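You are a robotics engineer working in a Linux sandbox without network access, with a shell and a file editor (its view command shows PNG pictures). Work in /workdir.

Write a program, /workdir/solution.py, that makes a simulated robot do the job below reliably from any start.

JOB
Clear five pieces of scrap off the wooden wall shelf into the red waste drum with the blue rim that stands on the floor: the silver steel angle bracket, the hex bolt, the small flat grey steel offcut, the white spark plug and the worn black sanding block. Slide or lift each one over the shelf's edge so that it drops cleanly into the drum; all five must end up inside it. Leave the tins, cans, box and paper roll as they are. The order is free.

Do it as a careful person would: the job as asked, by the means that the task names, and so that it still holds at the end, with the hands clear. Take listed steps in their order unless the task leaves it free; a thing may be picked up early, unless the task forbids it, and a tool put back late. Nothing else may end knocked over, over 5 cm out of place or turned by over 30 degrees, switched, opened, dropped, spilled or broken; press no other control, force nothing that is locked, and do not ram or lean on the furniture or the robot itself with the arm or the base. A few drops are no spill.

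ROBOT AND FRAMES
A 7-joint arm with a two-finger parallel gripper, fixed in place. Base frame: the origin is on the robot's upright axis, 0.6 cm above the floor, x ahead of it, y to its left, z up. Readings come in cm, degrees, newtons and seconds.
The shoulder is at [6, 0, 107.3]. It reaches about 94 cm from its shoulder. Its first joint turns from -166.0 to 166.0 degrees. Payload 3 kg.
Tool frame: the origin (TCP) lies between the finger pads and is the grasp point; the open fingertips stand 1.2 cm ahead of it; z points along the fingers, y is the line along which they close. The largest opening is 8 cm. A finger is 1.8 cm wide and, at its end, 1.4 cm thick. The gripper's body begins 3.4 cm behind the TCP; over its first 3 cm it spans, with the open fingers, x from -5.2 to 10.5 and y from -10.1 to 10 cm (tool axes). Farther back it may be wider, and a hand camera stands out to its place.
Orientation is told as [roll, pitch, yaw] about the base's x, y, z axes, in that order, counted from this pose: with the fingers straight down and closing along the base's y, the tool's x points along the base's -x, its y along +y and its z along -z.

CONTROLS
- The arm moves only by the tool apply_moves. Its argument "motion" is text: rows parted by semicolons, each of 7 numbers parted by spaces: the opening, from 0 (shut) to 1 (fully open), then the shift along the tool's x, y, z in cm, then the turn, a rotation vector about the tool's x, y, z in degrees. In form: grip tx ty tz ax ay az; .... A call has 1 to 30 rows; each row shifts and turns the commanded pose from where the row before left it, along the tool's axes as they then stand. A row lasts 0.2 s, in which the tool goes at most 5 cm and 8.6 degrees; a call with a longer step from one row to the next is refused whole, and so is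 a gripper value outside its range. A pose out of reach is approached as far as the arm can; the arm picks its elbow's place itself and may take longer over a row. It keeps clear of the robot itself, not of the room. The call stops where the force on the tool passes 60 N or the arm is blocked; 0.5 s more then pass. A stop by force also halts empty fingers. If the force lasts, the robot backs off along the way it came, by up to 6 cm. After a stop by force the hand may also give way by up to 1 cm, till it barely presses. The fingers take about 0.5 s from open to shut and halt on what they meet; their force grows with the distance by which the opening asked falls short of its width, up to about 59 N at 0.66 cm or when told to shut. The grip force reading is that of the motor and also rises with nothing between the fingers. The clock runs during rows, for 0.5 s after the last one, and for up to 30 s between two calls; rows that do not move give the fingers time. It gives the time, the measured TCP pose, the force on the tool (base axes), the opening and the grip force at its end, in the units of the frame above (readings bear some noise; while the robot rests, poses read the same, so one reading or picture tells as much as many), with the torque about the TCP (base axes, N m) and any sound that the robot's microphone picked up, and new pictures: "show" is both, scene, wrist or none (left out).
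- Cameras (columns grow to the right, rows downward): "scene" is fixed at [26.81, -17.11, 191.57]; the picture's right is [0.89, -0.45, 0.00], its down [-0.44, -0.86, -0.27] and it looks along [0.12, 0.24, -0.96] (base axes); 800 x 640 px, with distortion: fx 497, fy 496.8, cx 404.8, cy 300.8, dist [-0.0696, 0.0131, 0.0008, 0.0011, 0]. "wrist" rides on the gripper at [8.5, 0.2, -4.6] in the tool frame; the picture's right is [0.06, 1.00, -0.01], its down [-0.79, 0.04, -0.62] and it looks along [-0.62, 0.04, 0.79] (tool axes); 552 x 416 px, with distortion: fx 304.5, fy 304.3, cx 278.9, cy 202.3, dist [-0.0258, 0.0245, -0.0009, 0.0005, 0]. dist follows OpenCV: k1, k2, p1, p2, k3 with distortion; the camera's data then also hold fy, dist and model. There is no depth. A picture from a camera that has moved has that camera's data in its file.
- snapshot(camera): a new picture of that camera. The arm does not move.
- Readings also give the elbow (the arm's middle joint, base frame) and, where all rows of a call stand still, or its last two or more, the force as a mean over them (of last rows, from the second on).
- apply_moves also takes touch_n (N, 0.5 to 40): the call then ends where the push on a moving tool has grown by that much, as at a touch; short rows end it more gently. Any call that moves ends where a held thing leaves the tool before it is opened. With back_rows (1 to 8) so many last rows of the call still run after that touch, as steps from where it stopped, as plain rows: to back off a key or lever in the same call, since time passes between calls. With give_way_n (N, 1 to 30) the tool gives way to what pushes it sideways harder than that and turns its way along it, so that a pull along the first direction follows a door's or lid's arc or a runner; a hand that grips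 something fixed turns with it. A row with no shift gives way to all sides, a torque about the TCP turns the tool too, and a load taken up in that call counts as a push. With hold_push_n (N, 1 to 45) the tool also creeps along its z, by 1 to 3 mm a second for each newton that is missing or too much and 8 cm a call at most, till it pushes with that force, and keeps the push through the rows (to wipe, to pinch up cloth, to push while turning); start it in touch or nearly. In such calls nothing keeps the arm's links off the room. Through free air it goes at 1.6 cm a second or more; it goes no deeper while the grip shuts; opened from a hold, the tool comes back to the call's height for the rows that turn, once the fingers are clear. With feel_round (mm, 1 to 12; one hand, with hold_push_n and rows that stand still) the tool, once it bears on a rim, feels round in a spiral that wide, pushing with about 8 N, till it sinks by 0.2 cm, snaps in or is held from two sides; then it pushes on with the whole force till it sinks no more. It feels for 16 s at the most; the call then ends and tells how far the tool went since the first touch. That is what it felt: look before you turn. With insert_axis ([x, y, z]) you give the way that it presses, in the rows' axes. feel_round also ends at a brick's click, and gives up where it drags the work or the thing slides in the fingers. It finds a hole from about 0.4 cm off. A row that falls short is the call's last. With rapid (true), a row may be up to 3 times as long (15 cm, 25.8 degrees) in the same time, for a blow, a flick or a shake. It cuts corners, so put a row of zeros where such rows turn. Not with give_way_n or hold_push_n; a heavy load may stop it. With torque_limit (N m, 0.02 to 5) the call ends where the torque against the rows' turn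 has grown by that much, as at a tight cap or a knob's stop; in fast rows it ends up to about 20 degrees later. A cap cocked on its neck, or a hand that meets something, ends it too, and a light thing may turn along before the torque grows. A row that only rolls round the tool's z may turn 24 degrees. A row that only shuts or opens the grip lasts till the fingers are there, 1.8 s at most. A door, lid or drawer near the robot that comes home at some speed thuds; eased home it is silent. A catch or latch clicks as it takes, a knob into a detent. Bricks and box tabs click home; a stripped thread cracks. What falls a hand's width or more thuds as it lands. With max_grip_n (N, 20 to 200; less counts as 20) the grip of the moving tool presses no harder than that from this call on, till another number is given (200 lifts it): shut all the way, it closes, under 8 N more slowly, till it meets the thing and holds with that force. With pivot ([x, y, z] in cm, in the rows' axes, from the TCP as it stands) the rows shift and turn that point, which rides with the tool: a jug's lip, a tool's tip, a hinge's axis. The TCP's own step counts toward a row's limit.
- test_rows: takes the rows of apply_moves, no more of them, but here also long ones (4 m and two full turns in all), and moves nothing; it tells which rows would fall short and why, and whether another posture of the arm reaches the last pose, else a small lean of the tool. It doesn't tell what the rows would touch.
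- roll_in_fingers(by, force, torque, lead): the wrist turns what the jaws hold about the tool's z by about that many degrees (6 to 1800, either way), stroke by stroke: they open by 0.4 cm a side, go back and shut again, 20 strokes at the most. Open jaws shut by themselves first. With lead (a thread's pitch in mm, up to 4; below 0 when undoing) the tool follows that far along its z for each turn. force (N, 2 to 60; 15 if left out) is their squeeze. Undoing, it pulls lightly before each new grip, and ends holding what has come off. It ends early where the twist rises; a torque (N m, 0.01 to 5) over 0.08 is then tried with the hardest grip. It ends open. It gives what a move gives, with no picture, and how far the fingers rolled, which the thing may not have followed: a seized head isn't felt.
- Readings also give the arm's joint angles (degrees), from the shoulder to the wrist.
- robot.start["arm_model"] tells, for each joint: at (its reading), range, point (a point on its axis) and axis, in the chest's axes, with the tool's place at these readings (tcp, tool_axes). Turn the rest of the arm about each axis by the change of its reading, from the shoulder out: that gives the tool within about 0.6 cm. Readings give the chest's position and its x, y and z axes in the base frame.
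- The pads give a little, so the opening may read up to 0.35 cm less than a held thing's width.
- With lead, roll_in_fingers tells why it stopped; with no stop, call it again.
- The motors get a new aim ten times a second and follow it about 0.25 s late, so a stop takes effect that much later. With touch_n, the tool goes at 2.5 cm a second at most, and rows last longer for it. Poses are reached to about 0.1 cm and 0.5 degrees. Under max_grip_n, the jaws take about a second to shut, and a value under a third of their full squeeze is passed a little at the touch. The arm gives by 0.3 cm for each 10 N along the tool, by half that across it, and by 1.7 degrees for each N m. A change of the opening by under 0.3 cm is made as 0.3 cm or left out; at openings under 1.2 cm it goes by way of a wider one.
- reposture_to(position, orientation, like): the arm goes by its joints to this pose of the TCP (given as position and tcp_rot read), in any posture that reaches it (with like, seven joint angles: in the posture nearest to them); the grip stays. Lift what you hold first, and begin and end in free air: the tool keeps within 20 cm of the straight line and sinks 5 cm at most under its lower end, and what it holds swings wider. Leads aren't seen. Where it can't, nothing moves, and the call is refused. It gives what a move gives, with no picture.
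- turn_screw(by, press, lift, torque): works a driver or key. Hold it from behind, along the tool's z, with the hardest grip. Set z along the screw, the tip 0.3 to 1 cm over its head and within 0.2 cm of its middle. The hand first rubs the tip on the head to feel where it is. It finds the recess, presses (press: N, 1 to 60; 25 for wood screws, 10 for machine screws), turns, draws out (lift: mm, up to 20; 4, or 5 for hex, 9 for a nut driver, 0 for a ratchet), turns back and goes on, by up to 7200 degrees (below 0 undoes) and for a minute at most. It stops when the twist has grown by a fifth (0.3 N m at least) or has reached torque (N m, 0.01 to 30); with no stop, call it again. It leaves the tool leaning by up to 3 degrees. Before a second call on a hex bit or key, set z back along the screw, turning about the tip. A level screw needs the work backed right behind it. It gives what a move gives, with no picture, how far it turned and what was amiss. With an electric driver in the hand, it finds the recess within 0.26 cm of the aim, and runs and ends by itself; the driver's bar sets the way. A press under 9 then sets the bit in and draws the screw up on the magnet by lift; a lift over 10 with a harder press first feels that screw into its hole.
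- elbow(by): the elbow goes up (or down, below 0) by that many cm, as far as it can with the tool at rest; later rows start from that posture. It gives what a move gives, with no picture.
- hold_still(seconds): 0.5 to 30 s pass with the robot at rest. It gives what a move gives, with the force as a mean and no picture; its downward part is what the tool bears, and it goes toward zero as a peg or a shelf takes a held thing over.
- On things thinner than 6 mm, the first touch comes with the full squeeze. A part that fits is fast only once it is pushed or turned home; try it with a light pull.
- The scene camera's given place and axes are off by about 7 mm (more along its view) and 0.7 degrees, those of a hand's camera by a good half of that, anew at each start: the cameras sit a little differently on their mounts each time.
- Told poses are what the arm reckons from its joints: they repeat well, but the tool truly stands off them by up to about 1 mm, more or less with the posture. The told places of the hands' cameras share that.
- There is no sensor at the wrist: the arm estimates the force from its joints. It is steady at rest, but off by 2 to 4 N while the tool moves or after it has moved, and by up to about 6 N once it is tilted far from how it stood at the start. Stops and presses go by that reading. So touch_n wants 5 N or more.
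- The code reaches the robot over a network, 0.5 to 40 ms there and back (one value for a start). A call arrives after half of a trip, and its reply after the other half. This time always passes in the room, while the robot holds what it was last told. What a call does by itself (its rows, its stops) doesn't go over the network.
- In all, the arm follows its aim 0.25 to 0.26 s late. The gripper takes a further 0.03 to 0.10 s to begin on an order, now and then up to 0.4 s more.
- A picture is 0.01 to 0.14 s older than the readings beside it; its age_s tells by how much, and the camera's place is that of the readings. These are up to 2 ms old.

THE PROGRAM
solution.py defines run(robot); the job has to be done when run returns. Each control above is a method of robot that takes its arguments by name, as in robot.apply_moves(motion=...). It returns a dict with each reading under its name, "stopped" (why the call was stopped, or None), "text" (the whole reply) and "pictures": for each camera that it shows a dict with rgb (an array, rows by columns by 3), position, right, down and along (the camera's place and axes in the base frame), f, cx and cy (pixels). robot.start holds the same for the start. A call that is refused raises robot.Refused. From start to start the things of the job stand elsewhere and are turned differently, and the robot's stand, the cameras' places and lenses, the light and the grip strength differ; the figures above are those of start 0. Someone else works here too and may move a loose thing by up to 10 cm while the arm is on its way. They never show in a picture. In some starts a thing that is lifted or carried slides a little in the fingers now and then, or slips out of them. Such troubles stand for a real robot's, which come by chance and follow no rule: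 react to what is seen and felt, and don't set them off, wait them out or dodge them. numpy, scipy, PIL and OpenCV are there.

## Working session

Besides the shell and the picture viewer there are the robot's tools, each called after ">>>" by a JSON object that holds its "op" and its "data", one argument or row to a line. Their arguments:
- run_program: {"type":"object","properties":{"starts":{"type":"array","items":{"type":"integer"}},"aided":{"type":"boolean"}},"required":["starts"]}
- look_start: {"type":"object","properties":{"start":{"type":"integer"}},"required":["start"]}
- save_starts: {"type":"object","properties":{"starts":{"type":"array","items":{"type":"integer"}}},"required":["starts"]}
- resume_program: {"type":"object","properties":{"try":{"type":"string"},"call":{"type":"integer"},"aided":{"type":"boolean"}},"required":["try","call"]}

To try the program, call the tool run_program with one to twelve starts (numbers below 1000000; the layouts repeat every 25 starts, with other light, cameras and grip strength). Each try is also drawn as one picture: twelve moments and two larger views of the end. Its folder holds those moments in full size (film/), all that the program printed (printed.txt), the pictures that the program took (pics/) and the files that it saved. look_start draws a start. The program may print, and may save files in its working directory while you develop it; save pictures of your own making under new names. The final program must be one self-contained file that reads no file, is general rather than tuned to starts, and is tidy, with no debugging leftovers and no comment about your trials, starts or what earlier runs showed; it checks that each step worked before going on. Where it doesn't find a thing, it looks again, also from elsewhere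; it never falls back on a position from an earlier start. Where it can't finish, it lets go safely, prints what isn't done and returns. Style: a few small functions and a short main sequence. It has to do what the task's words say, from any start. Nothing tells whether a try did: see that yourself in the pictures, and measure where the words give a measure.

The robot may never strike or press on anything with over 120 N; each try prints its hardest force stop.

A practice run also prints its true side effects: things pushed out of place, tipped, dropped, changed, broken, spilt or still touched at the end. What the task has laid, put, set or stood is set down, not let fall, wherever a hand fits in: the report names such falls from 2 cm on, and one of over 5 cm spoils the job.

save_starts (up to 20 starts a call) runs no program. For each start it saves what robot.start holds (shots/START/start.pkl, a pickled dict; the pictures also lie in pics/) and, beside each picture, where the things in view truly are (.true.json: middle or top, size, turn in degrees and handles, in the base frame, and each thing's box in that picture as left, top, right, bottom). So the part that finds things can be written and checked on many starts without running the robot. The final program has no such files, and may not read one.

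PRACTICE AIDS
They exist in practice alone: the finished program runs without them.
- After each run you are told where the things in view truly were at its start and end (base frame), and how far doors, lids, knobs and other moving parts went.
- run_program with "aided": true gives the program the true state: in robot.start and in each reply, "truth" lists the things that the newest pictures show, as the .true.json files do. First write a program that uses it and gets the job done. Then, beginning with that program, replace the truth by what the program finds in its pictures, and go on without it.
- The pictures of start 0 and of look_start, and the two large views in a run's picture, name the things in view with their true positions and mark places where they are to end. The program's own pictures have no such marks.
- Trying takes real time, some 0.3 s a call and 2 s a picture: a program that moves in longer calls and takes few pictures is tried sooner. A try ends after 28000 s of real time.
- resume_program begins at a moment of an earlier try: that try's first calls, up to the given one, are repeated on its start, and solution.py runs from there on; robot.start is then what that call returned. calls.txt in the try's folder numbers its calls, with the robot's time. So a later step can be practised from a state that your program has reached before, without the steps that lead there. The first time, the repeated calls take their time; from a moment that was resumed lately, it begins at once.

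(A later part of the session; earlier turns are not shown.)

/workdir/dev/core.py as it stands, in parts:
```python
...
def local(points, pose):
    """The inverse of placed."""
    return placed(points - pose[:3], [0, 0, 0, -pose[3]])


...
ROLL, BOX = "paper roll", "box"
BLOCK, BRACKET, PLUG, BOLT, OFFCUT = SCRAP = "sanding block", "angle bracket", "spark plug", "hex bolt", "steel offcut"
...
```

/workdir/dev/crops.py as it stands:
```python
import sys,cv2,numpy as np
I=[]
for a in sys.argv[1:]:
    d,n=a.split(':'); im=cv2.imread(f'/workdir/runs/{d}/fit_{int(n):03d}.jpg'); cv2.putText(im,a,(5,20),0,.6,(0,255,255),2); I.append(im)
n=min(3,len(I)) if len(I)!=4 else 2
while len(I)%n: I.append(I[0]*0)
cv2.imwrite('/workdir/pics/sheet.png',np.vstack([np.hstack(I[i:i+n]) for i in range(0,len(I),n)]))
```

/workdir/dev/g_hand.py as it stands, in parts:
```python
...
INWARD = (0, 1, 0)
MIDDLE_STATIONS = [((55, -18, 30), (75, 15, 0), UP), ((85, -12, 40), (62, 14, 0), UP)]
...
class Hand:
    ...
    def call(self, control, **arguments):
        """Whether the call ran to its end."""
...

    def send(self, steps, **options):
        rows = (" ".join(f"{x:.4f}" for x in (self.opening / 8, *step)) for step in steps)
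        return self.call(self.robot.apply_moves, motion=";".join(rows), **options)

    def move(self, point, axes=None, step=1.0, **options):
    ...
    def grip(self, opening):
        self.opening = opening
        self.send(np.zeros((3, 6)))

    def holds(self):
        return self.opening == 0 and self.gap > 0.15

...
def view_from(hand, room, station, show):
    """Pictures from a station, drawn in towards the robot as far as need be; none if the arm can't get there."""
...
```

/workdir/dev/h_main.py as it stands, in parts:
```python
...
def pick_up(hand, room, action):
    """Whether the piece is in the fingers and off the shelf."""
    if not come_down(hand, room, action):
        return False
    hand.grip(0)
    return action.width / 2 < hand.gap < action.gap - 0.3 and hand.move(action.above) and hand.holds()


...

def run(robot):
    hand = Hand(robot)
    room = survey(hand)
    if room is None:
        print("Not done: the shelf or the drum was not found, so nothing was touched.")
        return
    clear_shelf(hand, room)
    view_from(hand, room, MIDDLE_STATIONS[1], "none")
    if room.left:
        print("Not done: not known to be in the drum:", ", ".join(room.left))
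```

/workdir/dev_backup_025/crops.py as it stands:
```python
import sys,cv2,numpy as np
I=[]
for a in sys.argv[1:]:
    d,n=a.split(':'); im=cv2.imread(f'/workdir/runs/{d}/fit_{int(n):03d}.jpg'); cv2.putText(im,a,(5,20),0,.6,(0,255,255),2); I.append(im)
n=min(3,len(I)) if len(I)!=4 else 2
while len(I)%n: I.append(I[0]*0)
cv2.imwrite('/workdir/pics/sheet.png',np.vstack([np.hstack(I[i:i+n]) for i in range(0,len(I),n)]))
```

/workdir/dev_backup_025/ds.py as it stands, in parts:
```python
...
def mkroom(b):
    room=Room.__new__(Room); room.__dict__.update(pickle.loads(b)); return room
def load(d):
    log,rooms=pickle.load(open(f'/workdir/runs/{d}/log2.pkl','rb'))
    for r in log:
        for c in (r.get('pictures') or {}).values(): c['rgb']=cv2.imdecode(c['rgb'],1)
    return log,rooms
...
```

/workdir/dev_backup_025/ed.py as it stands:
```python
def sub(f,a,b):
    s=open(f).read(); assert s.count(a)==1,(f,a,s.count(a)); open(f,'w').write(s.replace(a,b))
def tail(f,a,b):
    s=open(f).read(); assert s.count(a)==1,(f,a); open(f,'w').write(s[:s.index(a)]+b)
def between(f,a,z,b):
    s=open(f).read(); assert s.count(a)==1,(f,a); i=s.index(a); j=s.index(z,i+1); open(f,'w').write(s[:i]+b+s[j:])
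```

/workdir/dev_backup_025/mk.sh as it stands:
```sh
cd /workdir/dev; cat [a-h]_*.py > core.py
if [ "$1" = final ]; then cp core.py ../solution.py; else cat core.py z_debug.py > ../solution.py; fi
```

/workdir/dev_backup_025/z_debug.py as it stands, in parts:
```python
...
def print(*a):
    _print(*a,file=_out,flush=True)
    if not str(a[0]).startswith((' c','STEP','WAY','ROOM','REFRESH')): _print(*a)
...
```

>>> {"op": "run_program", "data": {
  "starts": [2,15,16,17,18,19,20,21,22,23,24],
  "aided": true
}}

```text
start 2: the program ran to its end; ended at 357 s after 144 calls; force stops 0; side effects: none; picture: runs/026_start2/film.png
truly, at the start (base frame, cm): steel bracket middle [63.2, 18.7, 93.8], turned -9.0 degrees; waste drum middle [38.5, -22.7, 30.5], turned -71.0 degrees; hex bolt middle [56.5, 28.8, 92.1], turned -57.0 degrees; steel offcut middle [69.9, 28.2, 91.4], turned -12.0 degrees; spark plug middle [38.6, 38.9, 92.1], turned -42.0 degrees; sanding block middle [8.6, 69.1, 93.0], turned -138.0 degrees; seam sealer tin middle [40.0, 54.0, 98.3], turned -19.0 degrees; cavity wax can middle [51.8, 51.9, 101.3], turned -23.0 degrees; abrasive discs box middle [60.4, 47.2, 104.8], turned -31.0 degrees; primer can middle [66.3, 35.8, 101.3], turned 6.0 degrees
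truly, at the end (base frame, cm): steel bracket middle [42.0, -27.4, 2.6], turned -109.0 degrees; waste drum middle [38.5, -22.7, 30.5], turned -71.0 degrees; steel offcut middle [27.5, -16.8, 0.3], turned -85.0 degrees; spark plug middle [29.8, -27.3, 0.9], turned -143.0 degrees; sanding block middle [40.4, -14.7, 1.8], turned -24.0 degrees; seam sealer tin middle [40.0, 54.0, 98.3], turned -19.0 degrees; cavity wax can middle [51.8, 51.9, 101.3], turned -23.0 degrees; abrasive discs box middle [60.4, 47.2, 104.8], turned -31.0 degrees; combination spanner middle [40.6, 72.4, 127.3], turned 49.0 degrees; primer can middle [66.3, 35.8, 101.3], turned 6.0 degrees; masking tape roll middle [62.6, 51.2, 151.3], turned -42.0 degrees; masking tape roll middle [50.2, 62.3, 151.6], turned -42.0 degrees; combination spanner middle [36.5, 76.0, 127.8], turned -130.0 degrees

start 15: the program ran to its end; ended at 294 s after 119 calls; force stops 0; side effects: none; picture: runs/026_start15/film.png
truly, at the start (base frame, cm): steel bracket middle [94.0, 6.0, 94.9], turned -174.0 degrees; waste drum middle [42.4, -24.0, 27.3], turned -145.0 degrees; hex bolt middle [77.4, 3.0, 93.3], turned -35.0 degrees; steel offcut middle [73.6, 12.8, 92.6], turned 104.0 degrees; spark plug middle [58.7, 14.9, 93.2], turned -43.0 degrees; sanding block middle [37.6, 43.6, 94.1], turned -140.0 degrees
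truly, at the end (base frame, cm): waste drum middle [42.4, -24.0, 27.3], turned -145.0 degrees; abrasive discs box middle [77.2, 23.9, 105.9], turned -79.0 degrees; seam sealer tin middle [52.6, 30.9, 99.4], turned 11.0 degrees; combination spanner middle [60.7, 48.5, 128.4], turned 49.0 degrees; masking tape roll middle [82.6, 27.3, 152.5], turned -42.0 degrees; cavity wax can middle [71.7, 35.1, 102.4], turned 4.0 degrees; masking tape roll middle [70.2, 38.4, 152.8], turned -42.0 degrees; primer can middle [87.4, 14.9, 102.4], turned -47.0 degrees; zinc spray can middle [57.4, 42.6, 102.4], turned -88.0 degrees; combination spanner middle [56.6, 52.2, 128.9], turned -130.0 degrees

start 16: the program ran to its end; ended at 304 s after 122 calls; force stops 0; side effects: none; picture: runs/026_start16/film.png
truly, at the start (base frame, cm): steel bracket middle [82.2, 10.8, 95.3], turned 96.0 degrees; waste drum middle [44.5, 10.4, 32.0], turned 45.0 degrees; hex bolt middle [66.6, 23.9, 93.7], turned -55.0 degrees; steel offcut middle [62.9, 20.7, 93.0], turned 100.0 degrees; spark plug middle [56.2, 41.5, 93.6], turned -46.0 degrees; sanding block middle [30.1, 70.7, 94.5], turned 150.0 degrees
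truly, at the end (base frame, cm): waste drum middle [44.4, 10.4, 32.0], turned 45.0 degrees; sanding block middle [47.4, 12.1, 3.4], turned 95.0 degrees; abrasive discs box middle [73.0, 43.6, 106.3], turned -45.0 degrees; seam sealer tin middle [51.4, 53.9, 99.8], turned -96.0 degrees; combination spanner middle [54.5, 69.1, 128.8], turned 45.0 degrees; cavity wax can middle [65.9, 52.4, 102.8], turned -5.0 degrees; masking tape roll middle [74.9, 46.3, 152.9], turned -46.0 degrees; masking tape roll middle [63.3, 58.3, 153.2], turned -46.0 degrees; combination spanner middle [50.7, 73.1, 129.3], turned -134.0 degrees

start 17: the program ran to its end; ended at 329 s after 137 calls; force stops 0; side effects: none; picture: runs/026_start17/film.png
truly, at the start (base frame, cm): steel bracket middle [56.7, -61.9, 94.9], turned 108.0 degrees; waste drum middle [32.5, -45.1, 28.2], turned 107.0 degrees; hex bolt middle [56.6, -38.4, 93.3], turned -80.0 degrees; steel offcut middle [49.7, -50.2, 92.6], turned -103.0 degrees; spark plug middle [63.5, -18.2, 93.2], turned -96.0 degrees; sanding block middle [76.9, 17.4, 94.1], turned 98.0 degrees; seam sealer tin middle [64.4, -8.9, 99.4], turned -91.0 degrees; zinc spray can middle [71.7, 3.0, 102.4], turned -62.0 degrees
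truly, at the end (base frame, cm): waste drum middle [32.5, -45.1, 28.2], turned 107.0 degrees; abrasive discs box middle [69.7, -27.9, 105.9], turned -78.0 degrees; seam sealer tin middle [64.4, -8.9, 99.4], turned -91.0 degrees; cavity wax can middle [76.4, -16.1, 102.4], turned -145.0 degrees; primer can middle [71.5, -38.9, 102.4], turned -108.0 degrees; combination spanner middle [83.7, 0.6, 128.4], turned -6.0 degrees; masking tape roll middle [79.0, -29.6, 152.5], turned -97.0 degrees; zinc spray can middle [71.7, 3.0, 102.4], turned -62.0 degrees; masking tape roll middle [81.0, -13.0, 152.8], turned -97.0 degrees

start 18: the program ran to its end; ended at 369 s after 159 calls; force stops 1, the hardest at 106 N; side effects: none; picture: runs/026_start18/film.png
truly, at the start (base frame, cm): steel bracket middle [58.7, 21.8, 93.5], turned -132.0 degrees; waste drum middle [47.2, 0.2, 27.3], turned -75.0 degrees; hex bolt middle [66.7, 19.3, 91.9], turned -52.0 degrees; steel offcut middle [73.1, 23.3, 91.2], turned -150.0 degrees; spark plug middle [50.4, 31.5, 91.8], turned -51.0 degrees; sanding block middle [39.5, 70.8, 92.7], turned 117.0 degrees; seam sealer tin middle [47.8, 43.3, 98.0], turned -90.0 degrees; zinc spray can middle [43.9, 58.9, 101.0], turned -53.0 degrees
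truly, at the end (base frame, cm): steel bracket middle [58.0, 5.1, 2.3], turned 103.0 degrees; waste drum middle [47.2, 0.2, 27.3], turned -75.0 degrees; hex bolt middle [32.8, 2.0, 0.7], turned -82.0 degrees; steel offcut middle [58.9, 0.0, 0.4], turned -150.0 degrees; spark plug middle [45.8, -0.7, 0.6], turned -22.0 degrees; sanding block middle [41.2, 5.9, 3.2], turned 16.0 degrees; seam sealer tin middle [47.8, 43.3, 98.0], turned -90.0 degrees; abrasive discs box middle [72.0, 36.1, 104.5], turned -34.0 degrees; cavity wax can middle [62.9, 44.3, 101.0], turned -84.0 degrees; combination spanner middle [57.0, 64.5, 127.0], turned 41.0 degrees; zinc spray can middle [43.9, 58.9, 101.0], turned -53.0 degrees; primer can middle [80.7, 26.8, 101.0], turned -53.0 degrees
! failed c94 discard take steel offcut
! seek ended c100 {'sanding block': (40.0, 21.0), 'steel offcut': (93.5, 17.2)} missing []

start 19: the program ran to its end; ended at 294 s after 121 calls; force stops 0; side effects: none; picture: runs/026_start19/film.png
truly, at the start (base frame, cm): steel bracket middle [85.8, -1.5, 94.9], turned 167.0 degrees; waste drum middle [38.0, -22.8, 28.2], turned -180.0 degrees; hex bolt middle [71.9, 10.1, 93.3], turned -34.0 degrees; steel offcut middle [73.3, 19.8, 92.6], turned 74.0 degrees; spark plug middle [56.5, 24.9, 93.2], turned -51.0 degrees; sanding block middle [35.0, 54.8, 94.1], turned -96.0 degrees
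truly, at the end (base frame, cm): steel bracket middle [34.0, -25.4, 3.7], turned 88.0 degrees; waste drum middle [38.0, -22.8, 28.2], turned -180.0 degrees; hex bolt middle [43.1, -15.6, 2.1], turned 127.0 degrees; steel offcut middle [41.6, -30.5, 1.4], turned 142.0 degrees; spark plug middle [43.0, -22.2, 2.0], turned -179.0 degrees; sanding block middle [48.7, -22.0, 2.9], turned 90.0 degrees; seam sealer tin middle [55.3, 35.3, 99.4], turned -81.0 degrees; cavity wax can middle [69.6, 34.9, 102.4], turned 0.0 degrees; abrasive discs box middle [79.7, 31.1, 105.9], turned -48.0 degrees; primer can middle [81.4, 19.3, 102.4], turned -9.0 degrees; zinc spray can middle [49.0, 50.9, 102.4], turned -92.0 degrees; combination spanner middle [63.8, 57.9, 128.4], turned 40.0 degrees; masking tape roll middle [82.1, 33.4, 152.5], turned -51.0 degrees; masking tape roll middle [71.6, 46.4, 152.8], turned -51.0 degrees

start 20: the program ran to its end; ended at 301 s after 128 calls; force stops 0; side effects: none; picture: runs/026_start20/film.png
truly, at the start (base frame, cm): steel bracket middle [75.0, 8.6, 95.2], turned 3.0 degrees; waste drum middle [48.8, -7.5, 28.1], turned 29.0 degrees; hex bolt middle [61.5, 20.0, 93.6], turned -43.0 degrees; steel offcut middle [69.1, 23.0, 92.9], turned -82.0 degrees; spark plug middle [46.5, 34.0, 93.5], turned -49.0 degrees; sanding block middle [35.2, 71.0, 94.4], turned 14.0 degrees; abrasive discs box middle [69.1, 40.2, 106.2], turned -37.0 degrees; seam sealer tin middle [48.3, 50.0, 99.7], turned -51.0 degrees; primer can middle [74.6, 30.1, 102.7], turned -65.0 degrees
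truly, at the end (base frame, cm): steel bracket middle [43.6, -7.1, 4.0], turned -90.0 degrees; waste drum middle [48.8, -7.5, 28.1], turned 29.0 degrees; hex bolt middle [39.3, -11.0, 2.4], turned -10.0 degrees; steel offcut middle [62.1, -3.0, 2.3], turned 76.0 degrees; spark plug middle [59.6, 1.1, 2.3], turned -160.0 degrees; sanding block middle [46.6, -2.0, 3.6], turned -73.0 degrees; seam sealer tin middle [48.3, 50.0, 99.7], turned -51.0 degrees; abrasive discs box middle [69.1, 40.2, 106.2], turned -37.0 degrees; combination spanner middle [52.8, 67.1, 128.7], turned 41.0 degrees; zinc spray can middle [38.5, 59.6, 102.7], turned -16.0 degrees; masking tape roll middle [71.8, 43.3, 152.8], turned -49.0 degrees; masking tape roll middle [60.9, 55.9, 153.1], turned -49.0 degrees; cavity wax can middle [62.0, 52.7, 102.7], turned -81.0 degrees; primer can middle [74.6, 30.1, 102.7], turned -65.0 degrees; combination spanner middle [49.2, 71.3, 129.2], turned -137.0 degrees

start 21: the program ran to its end; ended at 344 s after 167 calls; force stops 0; side effects: none; picture: runs/026_start21/film.png
truly, at the start (base frame, cm): steel bracket middle [78.1, 6.2, 93.8], turned 136.0 degrees; waste drum middle [60.0, 9.5, 26.2], turned 172.0 degrees; hex bolt middle [65.3, 16.7, 92.2], turned -56.0 degrees; steel offcut middle [55.8, 23.3, 91.4], turned -94.0 degrees; spark plug middle [55.2, 35.2, 92.1], turned -50.0 degrees; sanding block middle [25.9, 62.3, 93.0], turned 18.0 degrees
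truly, at the end (base frame, cm): steel bracket middle [67.3, 4.5, 2.5], turned 100.0 degrees; waste drum middle [60.0, 9.5, 26.2], turned 172.0 degrees; hex bolt middle [70.8, 9.0, 0.9], turned -44.0 degrees; steel offcut middle [53.0, 22.3, 0.2], turned -93.0 degrees; spark plug middle [61.3, 18.4, 0.8], turned 55.0 degrees; sanding block middle [57.3, 1.0, 1.7], turned -96.0 degrees; abrasive discs box middle [69.4, 33.7, 104.8], turned -58.0 degrees; seam sealer tin middle [53.1, 46.2, 98.3], turned -70.0 degrees; masking tape roll middle [74.3, 38.6, 151.3], turned -50.0 degrees; cavity wax can middle [66.5, 44.3, 101.3], turned -12.0 degrees; combination spanner middle [55.7, 62.8, 127.3], turned 40.0 degrees; masking tape roll middle [63.6, 51.4, 151.6], turned -50.0 degrees; primer can middle [79.2, 23.3, 101.3], turned -30.0 degrees
! c100 stopped in row 3: the held thing left the tool; the commanded pose is now the measured one
! failed c103 discard take spark plug
! seek ended c109 {'sanding block': (37.6, 7.1), 'spark plug': (76.0, 11.1)} missing []

start 22: the program ran to its end; ended at 348 s after 140 calls; force stops 0; side effects: none; picture: runs/026_start22/film.png
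truly, at the start (base frame, cm): steel bracket middle [91.0, -15.7, 94.6], turned -169.0 degrees; waste drum middle [32.8, -31.2, 31.2], turned 160.0 degrees; hex bolt middle [66.9, 4.9, 93.1], turned -47.0 degrees; steel offcut middle [81.7, 7.2, 92.3], turned 114.0 degrees; spark plug middle [50.3, 15.6, 92.9], turned -42.0 degrees; sanding block middle [27.6, 47.8, 93.8], turned -172.0 degrees; seam sealer tin middle [50.0, 34.0, 99.1], turned -44.0 degrees; zinc spray can middle [38.5, 39.9, 102.1], turned -29.0 degrees; abrasive discs box middle [65.8, 25.2, 105.6], turned -83.0 degrees; cavity wax can middle [61.9, 34.6, 102.1], turned -32.0 degrees; combination spanner middle [52.0, 49.3, 128.1], turned 49.0 degrees; combination spanner middle [47.9, 53.0, 128.6], turned -130.0 degrees; combination spanner middle [43.7, 56.6, 129.1], turned -133.0 degrees; primer can middle [77.6, 13.8, 102.1], turned -1.0 degrees
truly, at the end (base frame, cm): steel bracket middle [34.3, -24.0, 3.2], turned 160.0 degrees; waste drum middle [32.8, -31.2, 31.2], turned 160.0 degrees; steel offcut middle [38.9, -42.7, 1.1], turned 144.0 degrees; spark plug middle [21.0, -32.0, 1.8], turned -22.0 degrees; sanding block middle [31.4, -35.1, 4.5], turned -117.0 degrees; abrasive discs box middle [65.8, 25.2, 105.6], turned -83.0 degrees; seam sealer tin middle [50.0, 34.0, 99.1], turned -44.0 degrees; cavity wax can middle [61.9, 34.6, 102.1], turned -32.0 degrees; combination spanner middle [52.0, 49.3, 128.1], turned 49.0 degrees; zinc spray can middle [38.5, 39.9, 102.1], turned -29.0 degrees; primer can middle [77.6, 13.8, 102.1], turned -1.0 degrees; masking tape roll middle [74.0, 28.2, 152.2], turned -42.0 degrees; masking tape roll middle [61.6, 39.3, 152.5], turned -42.0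 degrees; combination spanner middle [47.9, 53.0, 128.6], turned -130.0 degrees

start 23: the program ran to its end; ended at 360 s after 162 calls; force stops 0; side effects: none; picture: runs/026_start23/film.png
truly, at the start (base frame, cm): steel bracket middle [77.8, 11.1, 95.1], turned 43.0 degrees; waste drum middle [44.1, 2.3, 27.7], turned 50.0 degrees; hex bolt middle [58.7, 24.6, 93.4], turned -48.0 degrees; steel offcut middle [69.1, 14.4, 92.8], turned -161.0 degrees; spark plug middle [47.3, 41.4, 93.4], turned -40.0 degrees; sanding block middle [23.7, 58.0, 94.3], turned 159.0 degrees; seam sealer tin middle [37.5, 50.7, 99.6], turned -44.0 degrees; combination spanner middle [43.3, 68.7, 128.6], turned 50.0 degrees; combination spanner middle [39.1, 72.2, 129.1], turned -129.0 degrees; cavity wax can middle [52.2, 52.0, 102.6], turned -80.0 degrees; zinc spray can middle [40.6, 65.3, 102.6], turned -35.0 degrees; combination spanner middle [34.9, 75.8, 129.6], turned -132.0 degrees; abrasive discs box middle [59.1, 41.5, 106.1], turned -15.0 degrees; combination spanner middle [30.7, 79.4, 130.1], turned 141.0 degrees; drive belt middle [40.4, 69.6, 151.5], turned -41.0 degrees; combination spanner middle [26.6, 83.0, 130.5], turned -41.0 degrees
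truly, at the end (base frame, cm): waste drum middle [44.1, 2.3, 27.7], turned 50.0 degrees; abrasive discs box middle [59.1, 41.5, 106.1], turned -15.0 degrees; seam sealer tin middle [37.5, 50.7, 99.6], turned -44.0 degrees; cavity wax can middle [52.2, 52.0, 102.6], turned -80.0 degrees; primer can middle [69.8, 32.8, 102.6], turned -39.0 degrees; masking tape roll middle [65.6, 47.9, 152.7], turned -41.0 degrees; combination spanner middle [43.3, 68.7, 128.6], turned 50.0 degrees; masking tape roll middle [53.0, 58.8, 153.0], turned -41.0 degrees
! c35 stopped: the held thing left the tool; the commanded pose is now the measured one
! failed c36 discard take steel offcut
! seek ended c40 {'sanding block': (48.3, 9.4), 'angle bracket': (119.9, 9.2), 'spark plug': (77.0, 12.2), 'hex bolt': (96.4, 6.9), 'steel offcut': (112.1, 6.5)} missing []

start 24: the program ran to its end; ended at 305 s after 138 calls; force stops 0; side effects: none; picture: runs/026_start24/film.png
truly, at the start (base frame, cm): steel bracket middle [76.6, 11.6, 94.1], turned -34.0 degrees; waste drum middle [47.8, 7.1, 27.7], turned 135.0 degrees; hex bolt middle [62.5, 21.9, 92.5], turned -48.0 degrees; steel offcut middle [58.0, 24.0, 91.8], turned -138.0 degrees; spark plug middle [45.9, 33.5, 92.4], turned -46.0 degrees; sanding block middle [24.6, 59.4, 93.3], turned 167.0 degrees
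truly, at the end (base frame, cm): steel bracket middle [56.2, 7.9, 2.9], turned -8.0 degrees; waste drum middle [47.8, 7.1, 27.7], turned 135.0 degrees; sanding block middle [44.8, 8.8, 2.1], turned 80.0 degrees; abrasive discs box middle [67.1, 37.9, 105.1], turned -32.0 degrees; cavity wax can middle [60.5, 47.5, 101.6], turned -37.0 degrees; seam sealer tin middle [49.6, 52.1, 98.6], turned -50.0 degrees; combination spanner middle [49.6, 67.0, 127.6], turned 46.0 degrees; masking tape roll middle [70.4, 44.6, 151.7], turned -45.0 degrees; primer can middle [73.3, 29.4, 101.6], turned -2.0 degrees; masking tape roll middle [58.6, 56.4, 152.0], turned -45.0 degrees; zinc spray can middle [37.3, 58.8, 101.6], turned -24.0 degrees; combination spanner middle [45.8, 70.9, 128.1], turned -133.0 degrees
```

```bash
cd /workdir/runs/026_start18; grep -n "ROOM" debug.txt; awk '/ c76 /,/ c125 /' debug.txt | cut -c1-260; ls fit*
```

```text
32:ROOM t54 [ -2.2   87.95  91.01 -49.88] drum (array([ 98.93, -18.69, -33.96]), np.float64(19.9)) {'big tin': (66.5, 9.7), 'box': (87.6, 23.5), 'can 1': (52.0, 16.6), 'small tin': (21.7, 19.2), 'can 2': (75.5, 21.9), 'can 3': (100.5, 24.3), 'paper roll': (121.5, 22.8), 'sanding block': (40.0, 21.0), 'angle bracket': (89.9, 4.0), 'spark plug': (77.2, 4.0), 'hex bolt': (97.0, 8.5), 'steel offcut': (98.1, 16.0)}
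 c76 t176.2 rows1 reposture_to [104.18 -16.43 -17.95] F [-0.5, 1.6, 1.5] gap 1.0 64.9  
 c77 t177.1 rows2 {'show': 'both'} [104.16 -16.46 -17.96] F [-0.5, 1.7, 1.4] gap 1.0 65.3  
REFRESH drum [-0.35 -0.75]
 c78 t191.2 rows30 {'touch_n': 12} [ 98.7  -20.42 -50.85] F [-0.5, 1.1, -0.9] gap 1.0 64.9  
 c79 t192.8 rows3  [ 98.72 -20.48 -50.84] F [-1.0, 0.6, -0.6] gap 7.99 0.1  [('heard', 'thud')]
 c80 t195.7 rows12  [104.23 -16.37 -17.95] F [-1.3, 1.6, -0.9] gap 7.99 0.0  
 c81 t197.0 rows3  [104.24 -16.35 -17.94] F [-1.1, 1.8, -0.8] gap 3.4 0.1  
STEP t0.1 take steel offcut cost 2.9 at [-0.4 -0.   1.4] z [-0.09  0.35] cam -76 gap 4.8 spare 1.5 
WAY t0.2 [(104, -16, -18), (107, -13, -9), (109, -2, 7), (99, 13, 7)] spare 3.0 
 c82 t198.2 rows1 reposture_to [107.33 -13.44  -8.75] F [-1.8, 2.2, 0.4] gap 3.4 0.1  
 c83 t200.2 rows1 reposture_to [109.12  -1.8    7.05] F [-0.8, 0.5, -0.2] gap 3.4 0.0  
 c84 t202.1 rows1 reposture_to [99.05 12.73  6.97] F [-0.2, 0.5, -1.3] gap 3.4 0.0  
 c85 t204.1 rows3  [99.01 12.83  6.99] F [-0.6, 0.6, -1.2] gap 4.81 0.0  
 c86 t205.0 rows2 {'show': 'both'} [99.02 12.82  6.98] F [-0.7, 0.5, -1.0] gap 4.81 0.0  
REFRESH t0.1 ['steel offcut d=[-0.04  0.07  2.15] agree 0.92 err [0.1  0.03]', 'spark plug gone']
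STEP t0.1 take steel offcut cost 2.9 at [-0.4 -0.   1.4] z [-0.1   0.34] cam -74 gap 4.8 spare 1.5 
WAY t0.9 [(99, 15, 2), (99, 14, 5), (98, 6, 8), (106, -8, 3), (107, -18, -18)] spare 0.6 hazard 8 of 51 cm
 c87 t207.4 rows1 {'touch_n': 10} [99.04 12.83  6.96] F [-1.1, 0.7, -0.9] gap 4.81 0.1  
 c88 t209.9 rows10 {'touch_n': 10} [98.52 14.56  2.44] F [-0.6, 1.4, -0.1] gap 4.81 0.1  
 c89 t211.3 rows4 {'touch_n': 10} [98.03 16.3   1.94] F [-1.1, -0.7, -0.4] gap 4.81 0.0  
 c90 t213.8 rows11 {'touch_n': 6} [98.03 16.39  1.48] F [-1.0, -0.3, 0.2] gap 4.81 0.1 stopped in row 10: TOUCH 
 c91 t214.7 rows3  [97.97 16.26  1.49] F [0.8, -0.1, -1.0] gap 0.0 49.4 stopped in row 2: the force on the tool passed its limit at 106 N (the readings are from after the stop) 
 c92 t216.1 rows3  [98.04 16.31  1.49] F [0.5, 0.4, -1.0] gap 4.81 0.1  
 c93 t217.2 rows3  [98.52 14.54  2.52] F [-1.2, 2.3, -1.8] gap 4.81 0.0  
 c94 t218.7 rows5  [98.99 12.9   6.87] F [0.2, -0.5, -3.1] gap 4.81 0.0  
! failed c94 discard take steel offcut
WAY t0.2 [(99, 13, 7), (108, 8, 16), (115, -3, 29)] spare 4.4 
 c95 t221.0 rows1 reposture_to [108.18   8.51  15.66] F [-1.6, 1.3, -2.6] gap 4.81 0.0  
 c96 t223.0 rows1 reposture_to [115.13  -3.35  29.14] F [-1.2, 1.5, -3.7] gap 4.81 0.0  
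 c97 t224.7 rows2 {'show': 'wrist'} [115.21  -3.46  29.16] F [-1.1, 2.5, -3.8] gap 4.81 0.1  
WAY t0.1 [(115, -3, 29), (99, 4, 39), (95, 7, 35)] spare 2.3 
 c98 t226.4 rows1 reposture_to [98.96  3.52 38.85] F [-0.8, 2.1, -1.5] gap 4.81 0.1  
 c99 t228.0 rows1 reposture_to [95.17  7.15 35.45] F [-0.7, 0.7, -2.0] gap 4.81 0.1  
 c100 t229.7 rows2 {'show': 'wrist'} [95.17  7.15 35.45] F [-0.6, 0.9, -2.2] gap 4.81 0.1  
REFRESH t0.0 ['steel offcut gone']
! seek ended c100 {'sanding block': (40.0, 21.0), 'steel offcut': (93.5, 17.2)} missing []
STEP t5.7 take sanding block cost 4.1 at [-4.4  0.   2.8] z [0.14 0.14] cam -6 gap 8.0 spare 1.8 
WAY t0.2 [(95, 7, 35), (91, 4, 39), (58, -2, 42), (36, 10, 15), (36, 16, 8)] spare 1.5 
 c101 t236.6 rows1 reposture_to [91.48  3.48 38.93] F [-1.1, 0.1, 0.6] gap 4.81 0.0  
 c102 t239.0 rows1 reposture_to [57.66 -1.62 41.77] F [-1.3, 1.4, -0.3] gap 4.81 0.0  
 c103 t240.5 rows1 reposture_to [35.67  9.87 15.06] F [-0.9, 1.3, 0.0] gap 4.81 0.2  
 c104 t242.2 rows1 reposture_to [36.29 16.03  8.33] F [-2.1, 0.2, -0.5] gap 4.81 0.0  
 c105 t244.2 rows3  [36.16 15.97  8.34] F [-1.8, 0.2, -0.7] gap 7.99 0.0  
 c106 t245.2 rows2 {'show': 'both'} [36.17 15.97  8.31] F [-1.9, -0.2, -0.8] gap 7.99 0.1  
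REFRESH t0.2 ['sanding block d=[-0.1   0.14 -0.32] agree 1.00 err [0.   0.19]']
STEP t5.5 take sanding block cost 4.2 at [-4.4  0.   2.8] z [0.14 0.14] cam -6 gap 8.0 spare 1.7 
WAY t2.0 [(36, 22, 5), (33, 19, 6), (33, 12, 10), (33, 12, 15), (48, 15, 28), (79, 11, 20), (109, -15, 3), (105, -17, -18)] spare 0.1 hazard 33 of 136 cm
 c107 t254.2 rows1 {'touch_n': 10} [36.06 15.98  8.32] F [-1.8, -0.1, -0.7] gap 7.99 0.1  
 c108 t257.3 rows13 {'touch_n': 10} [35.98 21.77  5.43] F [-0.9, 1.6, -0.5] gap 7.99 0.0  
 c109 t259.0 rows6 {'touch_n': 10} [35.59 21.9   2.76] F [-0.2, 1.5, -0.2] gap 7.99 0.1  
 c110 t260.8 rows3  [35.51 21.84  3.27] F [-2.1, 0.1, 7.3] gap 6.13 58.3  
 c111 t261.9 rows3  [36.05 21.92  4.83] F [0.1, 1.0, -2.6] gap 6.13 58.3  
 c112 t262.9 rows1 reposture_to [32.9  18.62  6.4 ] F [-1.4, 1.1, -1.4] gap 6.13 58.2  
 c113 t264.4 rows1 reposture_to [32.89 11.99  9.87] F [0.4, 2.6, -1.9] gap 6.13 58.4  
 c114 t265.6 rows1 reposture_to [32.95 11.76 14.55] F [-1.4, 0.0, -1.4] gap 6.13 58.2  
 c115 t267.1 rows1 reposture_to [47.52 15.17 27.8 ] F [-1.0, 2.5, -3.5] gap 6.13 58.5  
 c116 t268.7 rows1 reposture_to [79.25 11.05 19.66] F [-2.1, 1.9, -1.7] gap 6.13 58.4  
 c117 t271.2 rows1 reposture_to [108.61 -15.45   3.37] F [-1.3, 0.6, -0.9] gap 6.13 58.7  
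 c118 t272.9 rows1 reposture_to [104.85 -17.46 -17.89] F [-0.1, 0.6, -1.0] gap 6.13 58.5  
 c119 t274.6 rows2 {'show': 'both'} [104.86 -17.52 -17.93] F [-0.2, 0.7, -1.0] gap 6.13 58.8  
REFRESH drum None
 c120 t288.7 rows30 {'touch_n': 12} [ 98.35 -15.73 -50.87] F [-1.4, 0.7, -1.1] gap 6.13 58.7  
 c121 t290.0 rows3  [ 98.36 -15.72 -50.88] F [-1.4, 0.7, 0.1] gap 7.99 0.1  [('heard', 'thud')]
 c122 t292.9 rows12  [104.87 -17.52 -17.96] F [-0.8, 0.5, 0.2] gap 7.99 0.1  
 c123 t294.1 rows3  [104.93 -17.5  -17.98] F [-0.7, 0.5, 0.0] gap 7.99 0.1  
STEP t1.6 drag steel offcut cost 5.3 at [ 5.7 -1.6  2.1] z [-0.35  0.21] cam -41 gap 8.0 spare 1.6 SHIFT [ 3.42 -9.4 ]
WAY t0.1 [(105, -18, -18), (110, -11, -4), (108, -3, 11), (91, 9, 8)] spare 4.2 
 c124 t297.1 rows1 reposture_to [110.21 -11.21  -3.72] F [-1.0, 0.8, -1.3] gap 7.99 0.0  
 c125 t298.4 rows1 reposture_to [107.45  -2.81  10.92] F [-2.1, 0.5, -1.0] gap 7.99 0.2  
fit_027.jpg
fit_030.jpg
fit_041.jpg
fit_050.jpg
fit_059.jpg
fit_067.jpg
fit_077.jpg
fit_086.jpg
fit_100.jpg
fit_106.jpg
fit_119.jpg
fit_128.jpg
fit_138.jpg
fit_141.jpg
fit_152.jpg
```

```bash
cd /workdir/dev; python crops.py 026_start18:86 026_start18:100; cat > t25.py <<'E'
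# all grasps: step, touch height, result
import glob,re
for f in sorted(glob.glob('../runs/0[2-9]*/debug.txt')):
    L=open(f).read().split('\n'); step=None
    for i,l in enumerate(L):
        if l.startswith('STEP'): step=l
        if "'touch_n': 6" in l and step and 'take' in step and __import__('sys').argv[1] in step:
            g=lambda l:re.sub(r'.*?\[ *([-\d.]+) +([-\d.]+) +([-\d.]+) *\] F',r'w=\3 F',l)[:70]
            print(f.split('/')[2],re.sub(r'.*cost \S+ at','',step).split('spare')[0],'|',g(l).split(' gap')[0],'T' if 'TOUCH' in l else '-','|',g(L[i+1]))
E
python t25.py offcut
```

```text
023_start12  [-0.4 -0.   1.5] z [0.25 0.4 ] cam -122 gap 4.8  | w=1.4 F [-3.4, 0.3, 0.6] T | w=1.39 F [-2.7, 0.7, -1.2] gap 1.75 42.0  
023_start3  [-0.   0.1  1.4] z [0.13 0.2 ] cam -122 gap 4.2  | w=1.45 F [-0.1, -0.1, -0.8] T | w=1.46 F [0.9, 0.0, -1.4] gap 0.0 27.1  
023_start3  [0.1 0.  1.3] z [0.08 0.09] cam -133 gap 3.8  | w=1.39 F [-1.1, -0.2, -0.7] T | w=1.39 F [-0.8, -0.1, -1.3] gap 1.95 35.4  
023_start5  [-0.3  0.   1.2] z [0. 0.] cam -66 gap 3.8  | w=1.15 F [-0.8, -0.1, 1.9] T | w=1.16 F [-0.8, -0.1, 1.8] gap 1.68 61.0  
023_start8  [-0.3 -0.   1.2] z [0. 0.] cam -23 gap 3.8  | w=1.21 F [-0.4, 1.6, 2.0] T | w=1.23 F [-0.3, 1.8, 2.2] gap 1.91 65.2  
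024_start0  [-0.3 -0.   1.2] z [0. 0.] cam -104 gap 3.8  | w=1.2 F [-0.9, 0.6, 1.5] T | w=1.2 F [-1.1, 0.6, 1.5] gap 1.85 58.7  
024_start1  [-0.3  0.   1.2] z [0. 0.] cam -23 gap 3.8  | w=1.09 F [1.6, -1.6, 1.6] T | w=1.09 F [1.6, -0.8, 0.8] gap 1.85 50.0  
024_start10  [-0.3 -0.   1.2] z [0. 0.] cam -33 gap 3.8  | w=1.27 F [-1.3, 2.2, 0.0] T | w=1.28 F [-0.8, 2.1, -0.3] gap 1.79 48.1  
024_start12  [-0.4 -0.   1.5] z [0.25 0.4 ] cam -122 gap 4.8  | w=1.42 F [-0.9, -1.1, -0.3] T | w=1.43 F [-0.9, -0.8, -0.9] gap 1.72 41.6  
024_start14  [-0.3 -0.   1.2] z [0. 0.] cam -10 gap 3.8  | w=1.27 F [1.1, -0.2, 0.5] T | w=1.27 F [1.6, 0.1, 0.0] gap 1.73 54.4  
024_start6  [-0.3  0.   1.2] z [0. 0.] cam -166 gap 3.8  | w=1.1 F [-2.0, -0.8, 0.9] T | w=1.21 F [-0.7, -0.9, 3.0] gap 1.72 48.6  
024_start9  [-0.5 -0.   1.4] z [0.06 0.35] cam -100 gap 4.2  | w=1.56 F [0.0, 1.3, -0.8] T | w=1.57 F [0.2, 1.1, -1.1] gap 1.76 21.9  
025_start11  [-0.3  0.   1.2] z [0. 0.] cam -39 gap 3.8  | w=1.28 F [-1.1, 0.6, 1.0] T | w=1.28 F [-0.1, 0.1, 0.7] gap 1.76 49.1  
025_start13  [-0.3  0.   1.3] z [-0.06  0.11] cam -62 gap 3.8  | w=1.33 F [-1.6, 0.4, 2.6] T | w=1.34 F [-0.9, 0.5, 2.3] gap 1.72 47.9  
025_start15  [-0.2 -0.   1.4] z [-0.19  0.3 ] cam -58 gap 4.8  | w=1.8 F [-3.2, 0.8, -0.4] T | w=1.9 F [0.0, 0.0, 0.6] gap 1.83 66.8  
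025_start16  [-0.3 -0.   1.2] z [0. 0.] cam -34 gap 3.8  | w=1.19 F [-0.9, -0.2, 1.1] T | w=1.2 F [-0.2, -0.6, -0.8] gap 0.0 29.9  
025_start16  [-0.3  0.   1.2] z [0. 0.] cam 147 gap 3.8  | w=1.21 F [-0.3, 1.5, 0.5] T | w=1.21 F [-0.1, 1.4, 0.4] gap 1.94 39.2  
025_start4  [-0.3 -0.   1.3] z [0.09 0.08] cam -140 gap 3.8  | w=1.26 F [0.7, -0.3, 3.0] T | w=1.26 F [1.2, -0.2, 2.1] gap 1.79 49.5  
025_start7  [-0.3 -0.   1.3] z [0.12 0.02] cam -168 gap 4.8  | w=1.27 F [-0.5, 0.5, 4.4] T | w=1.29 F [0.2, 0.0, 3.1] gap 1.73 24.8  
026_start15  [-0.2 -0.   1.4] z [-0.19  0.3 ] cam -58 gap 4.8  | w=1.89 F [-1.0, 1.1, -1.3] T | w=1.93 F [-2.4, -0.6, -0.8] gap 1.83 66.9  
026_start16  [-0.3 -0.   1.2] z [0. 0.] cam 145 gap 3.8  | w=1.23 F [0.5, -0.3, 1.0] T | w=1.24 F [0.8, -0.3, 0.5] gap 1.94 38.9  
026_start17  [-0.3 -0.   1.2] z [0. 0.] cam 174 gap 3.8  | w=1.19 F [-0.2, -1.1, 3.5] T | w=1.19 F [-0.4, -1.2, 2.6] gap 1.92 49.7  
026_start18  [-0.4 -0.   1.4] z [-0.1   0.34] cam -74 gap 4.8  | w=1.48 F [-1.0, -0.3, 0.2] T | w=1.49 F [0.8, -0.1, -1.0] gap 0.0 49.4 stopped in row 2: the force on
026_start18  [-0.3  0.   1.2] z [0. 0.] cam -108 gap 3.8  | w=1.23 F [-0.3, 2.6, -0.1] T | w=1.23 F [-0.1, 2.5, -0.6] gap 1.78 65.2  
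026_start19  [-0.2 -0.   1.4] z [-0.07  0.35] cam -78 gap 4.8  | w=1.41 F [1.5, -0.3, 1.2] T | w=1.54 F [2.5, -0.3, 3.2] gap 1.81 55.2  
026_start2  [-0.3  0.   1.2] z [0. 0.] cam -150 gap 3.8  | w=1.13 F [0.1, 0.2, 2.3] T | w=1.14 F [0.6, 0.3, 1.9] gap 1.87 67.2  
026_start20  [-0.4  0.   1.4] z [-0.31  0.19] cam -31 gap 3.8  | w=1.49 F [-0.3, 0.1, 2.0] T | w=1.49 F [0.0, 0.1, 1.5] gap 1.66 52.0  
026_start21  [-0.4  0.   1.4] z [-0.18  0.16] cam -43 gap 3.8  | w=1.46 F [-1.2, -1.0, 1.7] T | w=1.47 F [-1.2, -1.5, 0.9] gap 1.76 45.0  
026_start22  [-0.3  0.   1.2] z [0. 0.] cam -25 gap 3.8  | w=1.21 F [1.0, -1.1, 1.4] T | w=1.21 F [0.9, -1.1, 0.8] gap 1.65 46.3  
026_start23  [-0.3  0.   1.2] z [0. 0.] cam -118 gap 3.8  | w=1.26 F [-2.6, 0.0, 2.0] T | w=1.27 F [-2.3, 0.1, 1.6] gap 1.71 24.1  
026_start23  [-0.3 -0.   1.3] z [0.06 0.11] cam 62 gap 3.8  | w=1.37 F [-1.9, 0.5, 0.6] T | w=1.37 F [-1.8, 0.5, 0.0] gap 1.7 24.3  
026_start24  [-0.3  0.   1.2] z [0. 0.] cam -104 gap 4.2  | w=1.25 F [0.1, -0.8, 1.1] T | w=1.24 F [0.6, -0.5, 0.8] gap 1.82 44.7  
```

View /workdir/pics/sheet.png

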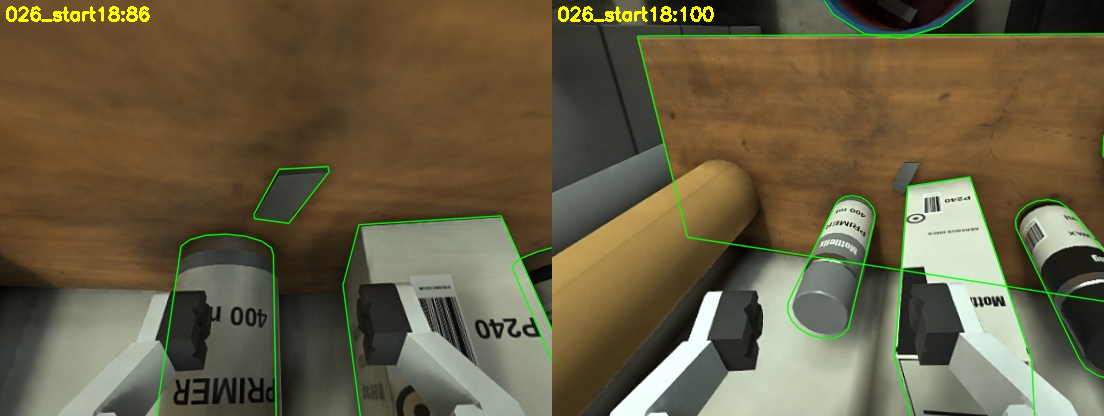

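```bash
cd /workdir/dev && python - <<'E'
from ed import *
sub('g_hand.py','''    def send(self, steps, **options):
        rows = (" ".join(f"{x:.4f}" for x in (self.opening / 8, *step)) for step in steps)
        return self.call(self.robot.apply_moves, motion=";".join(rows), **options)
''','''    def send(self, steps, openings=None, **options):
        rows = np.c_[(np.full(len(steps), self.opening) if openings is None else openings) / 8, steps]
        return self.call(self.robot.apply_moves, motion=";".join(" ".join(f"{x:.4f}" for x in row) for row in rows), **options)
''')
sub('g_hand.py','''    def holds(self):''','''    def shut(self, width):
        """Close in small steps, so that a thing of this width has time to turn square to the pads."""
        openings, self.opening = np.r_[np.arange(self.opening - 0.35, max(width - 0.9, 0), -0.35), 0, 0], 0
        self.send(np.zeros((len(openings), 6)), openings)

    def holds(self):''')
sub('h_main.py','hand.grip(0)','hand.shut(action.width)')
sub('h_main.py','''    view_from(hand, room, MIDDLE_STATIONS[1], "none")
''','''    rest(hand, room)
''')
sub('h_main.py','''def run(robot):''','''def rest(hand, room):
    """Leave the hand in free air, high over the drum."""
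    u, v, w = local(room.drum[:3] * [1, 1, 0], room.shelf)
    view_from(hand, room, ((u, min(v, -14), 25), (u, v, w), INWARD), "none")


def run(robot):''')
E
sh mk.sh
cat > lay.py <<'E'
# table of the 25 layouts in the shelf frame, from the survey results
from ds import *
L={}
for f in sorted(glob.glob('/workdir/runs/02[3-6]*/log2.pkl')):
    d=f.split('/')[3]; log,rooms=pickle.load(open(f,'rb')); n0=None
    R=[mkroom(b) for k,b in rooms[:2]]; room=R[0] if len(R[0].things)==12 else R[1]
    L[int(d[9:])]=room
pickle.dump(L,open('layouts.pkl','wb'))
def loc(r,p): return np.r_[local(p[:3],r.shelf)[:2],(p[3]-r.shelf[3]+180)%360-180]
for s in sorted(L):
    r=L[s]; cans=sorted([loc(r,p)[:2].round().astype(int).tolist() for n,p in r.things.items() if n.startswith('can')])
    f=lambda n,k=3:','.join('%d'%x for x in loc(r,r.things[n])[:k].round())
    print(s,'rob',local(np.zeros(3),r.shelf)[:2].round(),'%d'%r.shelf[3],'drum',local(r.drum[:3],r.shelf)[:2].round(),'blk',f(BLOCK),'brk',f(BRACKET),'off',f(OFFCUT),'plug',f(PLUG),'bolt',f(BOLT),'box',f(BOX),'tin',f('big tin',2),str(cans).replace(' ',''),f(ROLL,2))
E
python lay.py
```

```text
0 rob [ 52. -47.] -38 drum [108. -44.] blk 41,8,-51 brk 117,5,19 off 91,5,75 plug 77,13,-85 bolt 97,6,3 box 89,25,172 tin 67,9 [[49,21],[76,27],[100,25]] 120,24
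1 rob [ 71. -58.] -41 drum [104. -26.] blk 50,8,62 brk 108,19,50 off 107,3,158 plug 77,4,85 bolt 97,8,-1 box 87,21,180 tin 70,14 [[49,24],[77,29],[97,23]] 124,20
2 rob [ 74. -51.] -41 drum [118. -42.] blk 35,6,84 brk 109,5,32 off 107,17,30 plug 77,4,85 bolt 97,8,-17 box 88,25,9 tin 68,17 [[49,25],[78,23],[100,20]] 123,20
3 rob [ 66. -54.] -87 drum [110. -30.] blk 38,27,-82 brk 110,17,80 off 103,17,47 plug 77,13,-83 bolt 97,6,8 box 87,24,0 tin 64,9 [[48,18],[71,24],[99,26]] 122,21
4 rob [ 72. -48.] -44 drum [107. -16.] blk 36,7,109 brk 111,21,-81 off 93,14,38 plug 77,13,-86 bolt 98,8,-17 box 85,25,10 tin 61,13 [[58,25],[74,22],[99,23]] 121,26
5 rob [ 68. -47.] -41 drum [112.  -7.] blk 41,9,104 brk 107,12,131 off 95,1,114 plug 77,4,85 bolt 97,6,17 box 87,22,13 tin 68,16 [[48,23],[71,28],[97,28]] 118,24
6 rob [ 72. -47.] -44 drum [106. -15.] blk 39,20,100 brk 107,17,85 off 100,2,14 plug 77,4,85 bolt 96,7,-4 box 87,21,-15 tin 67,18 [[50,17],[77,29],[99,27]] 119,24
7 rob [ 69. -51.] -83 drum [123. -17.] blk 30,2,9 brk 125,9,134 off 109,15,36 plug 77,13,-83 bolt 98,6,-4 box 90,24,-4 tin 63,9 [[51,18],[78,29],[99,21]] 120,25
8 rob [ 65. -51.] -51 drum [121.  -5.] blk 39,6,-155 brk 122,14,-4 off 93,2,-23 plug 77,13,-84 bolt 97,8,11 box 88,23,-176 tin 60,12 [[54,26],[73,23],[98,21]] 118,25
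9 rob [ 73. -55.] -47 drum [115. -24.] blk 41,17,-77 brk 106,16,57 off 86,13,-114 plug 77,4,86 bolt 96,8,15 box 85,25,11 tin 65,9 [[51,19],[75,20],[97,21]] 122,23
10 rob [ 68. -55.] -42 drum [116.  -5.] blk 41,8,-107 brk 111,23,-93 off 107,4,-32 plug 77,13,-84 bolt 99,6,19 box 86,21,-134 tin 60,15 [[49,23],[72,24],[103,21]] 122,22
11 rob [ 70. -48.] -43 drum [119. -42.] blk 43,11,-106 brk 126,5,13 off 103,4,-39 plug 77,4,85 bolt 97,8,-20 box 86,19,1 tin 68,14 [[53,26],[74,30],[99,22]] 118,26
12 rob [ 68. -46.] -44 drum [109. -30.] blk 46,7,167 brk 123,9,-124 off 69,3,-147 plug 77,4,85 bolt 97,7,6 box 89,19,147 tin 67,13 [[50,17],[75,22],[98,28]] 123,26
13 rob [ 63. -57.] -48 drum [104. -39.] blk 40,8,-100 brk 123,11,133 off 108,22,-61 plug 77,4,85 bolt 98,6,10 box 85,18,122 tin 68,15 [[52,22],[78,30],[99,19]] 121,26
14 rob [ 71. -56.] -47 drum [119. -31.] blk 43,12,-59 brk 126,5,126 off 106,20,-8 plug 77,4,84 bolt 97,8,-15 box 87,25,10 tin 68,12 [[48,20],[77,20],[99,21]] 124,22
15 rob [ 43. -47.] -41 drum [ 91. -36.] blk 42,11,82 brk 109,21,-132 off 89,12,148 plug 77,4,83 bolt 99,8,3 box 85,23,142 tin 61,12 [[58,24],[73,28],[98,23]] 124,23
16 rob [ 68. -57.] -46 drum [ 91. -18.] blk 38,14,15 brk 117,10,143 off 97,3,148 plug 77,12,-84 bolt 97,8,-11 box 87,26,-178 tin 65,18 [[52,25],[76,27],[98,27]] 122,20
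17 rob [ 67. -53.] -96 drum [108. -15.] blk 40,22,-165 brk 123,11,-155 off 111,2,-6 plug 77,12,-83 bolt 98,8,14 box 86,20,19 tin 68,12 [[55,18],[74,25],[97,23]] 122,25
18 rob [ 69. -55.] -49 drum [ 99. -19.] blk 40,21,-13 brk 90,4,-82 off 98,16,-100 plug 77,4,84 bolt 97,8,-4 box 88,23,16 tin 66,10 [[52,17],[75,22],[100,24]] 121,23
19 rob [ 61. -56.] -51 drum [103. -40.] blk 41,6,136 brk 117,10,-142 off 92,14,125 plug 77,4,85 bolt 98,7,17 box 87,26,-177 tin 68,10 [[52,14],[78,21],[97,20]] 123,25
20 rob [ 73. -54.] -49 drum [110. -21.] blk 42,20,-117 brk 115,9,52 off 100,14,-33 plug 77,4,85 bolt 98,6,6 box 87,25,13 tin 66,16 [[52,15],[73,28],[98,23]] 118,24
21 rob [ 69. -53.] -50 drum [100.  -1.] blk 38,7,-112 brk 114,11,-174 off 87,5,-43 plug 77,12,-84 bolt 98,8,-6 box 87,22,173 tin 67,18 [[49,25],[78,27],[102,23]] 120,26
22 rob [ 50. -41.] -41 drum [ 95. -42.] blk 39,13,50 brk 129,8,-127 off 106,19,155 plug 77,4,85 bolt 97,7,-8 box 82,21,-42 tin 65,18 [[52,14],[74,26],[99,21]] 123,20
23 rob [ 68. -50.] -40 drum [100. -19.] blk 48,9,-160 brk 120,9,84 off 111,6,-120 plug 77,12,-84 bolt 96,7,-9 box 86,20,26 tin 64,13 [[56,26],[74,24],[100,20]] 122,26
24 rob [ 69. -52.] -45 drum [ 97. -14.] blk 44,7,32 brk 114,10,11 off 92,6,-92 plug 77,4,84 bolt 97,7,-5 box 89,22,13 tin 67,20 [[53,16],[78,24],[100,20]] 123,23
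```

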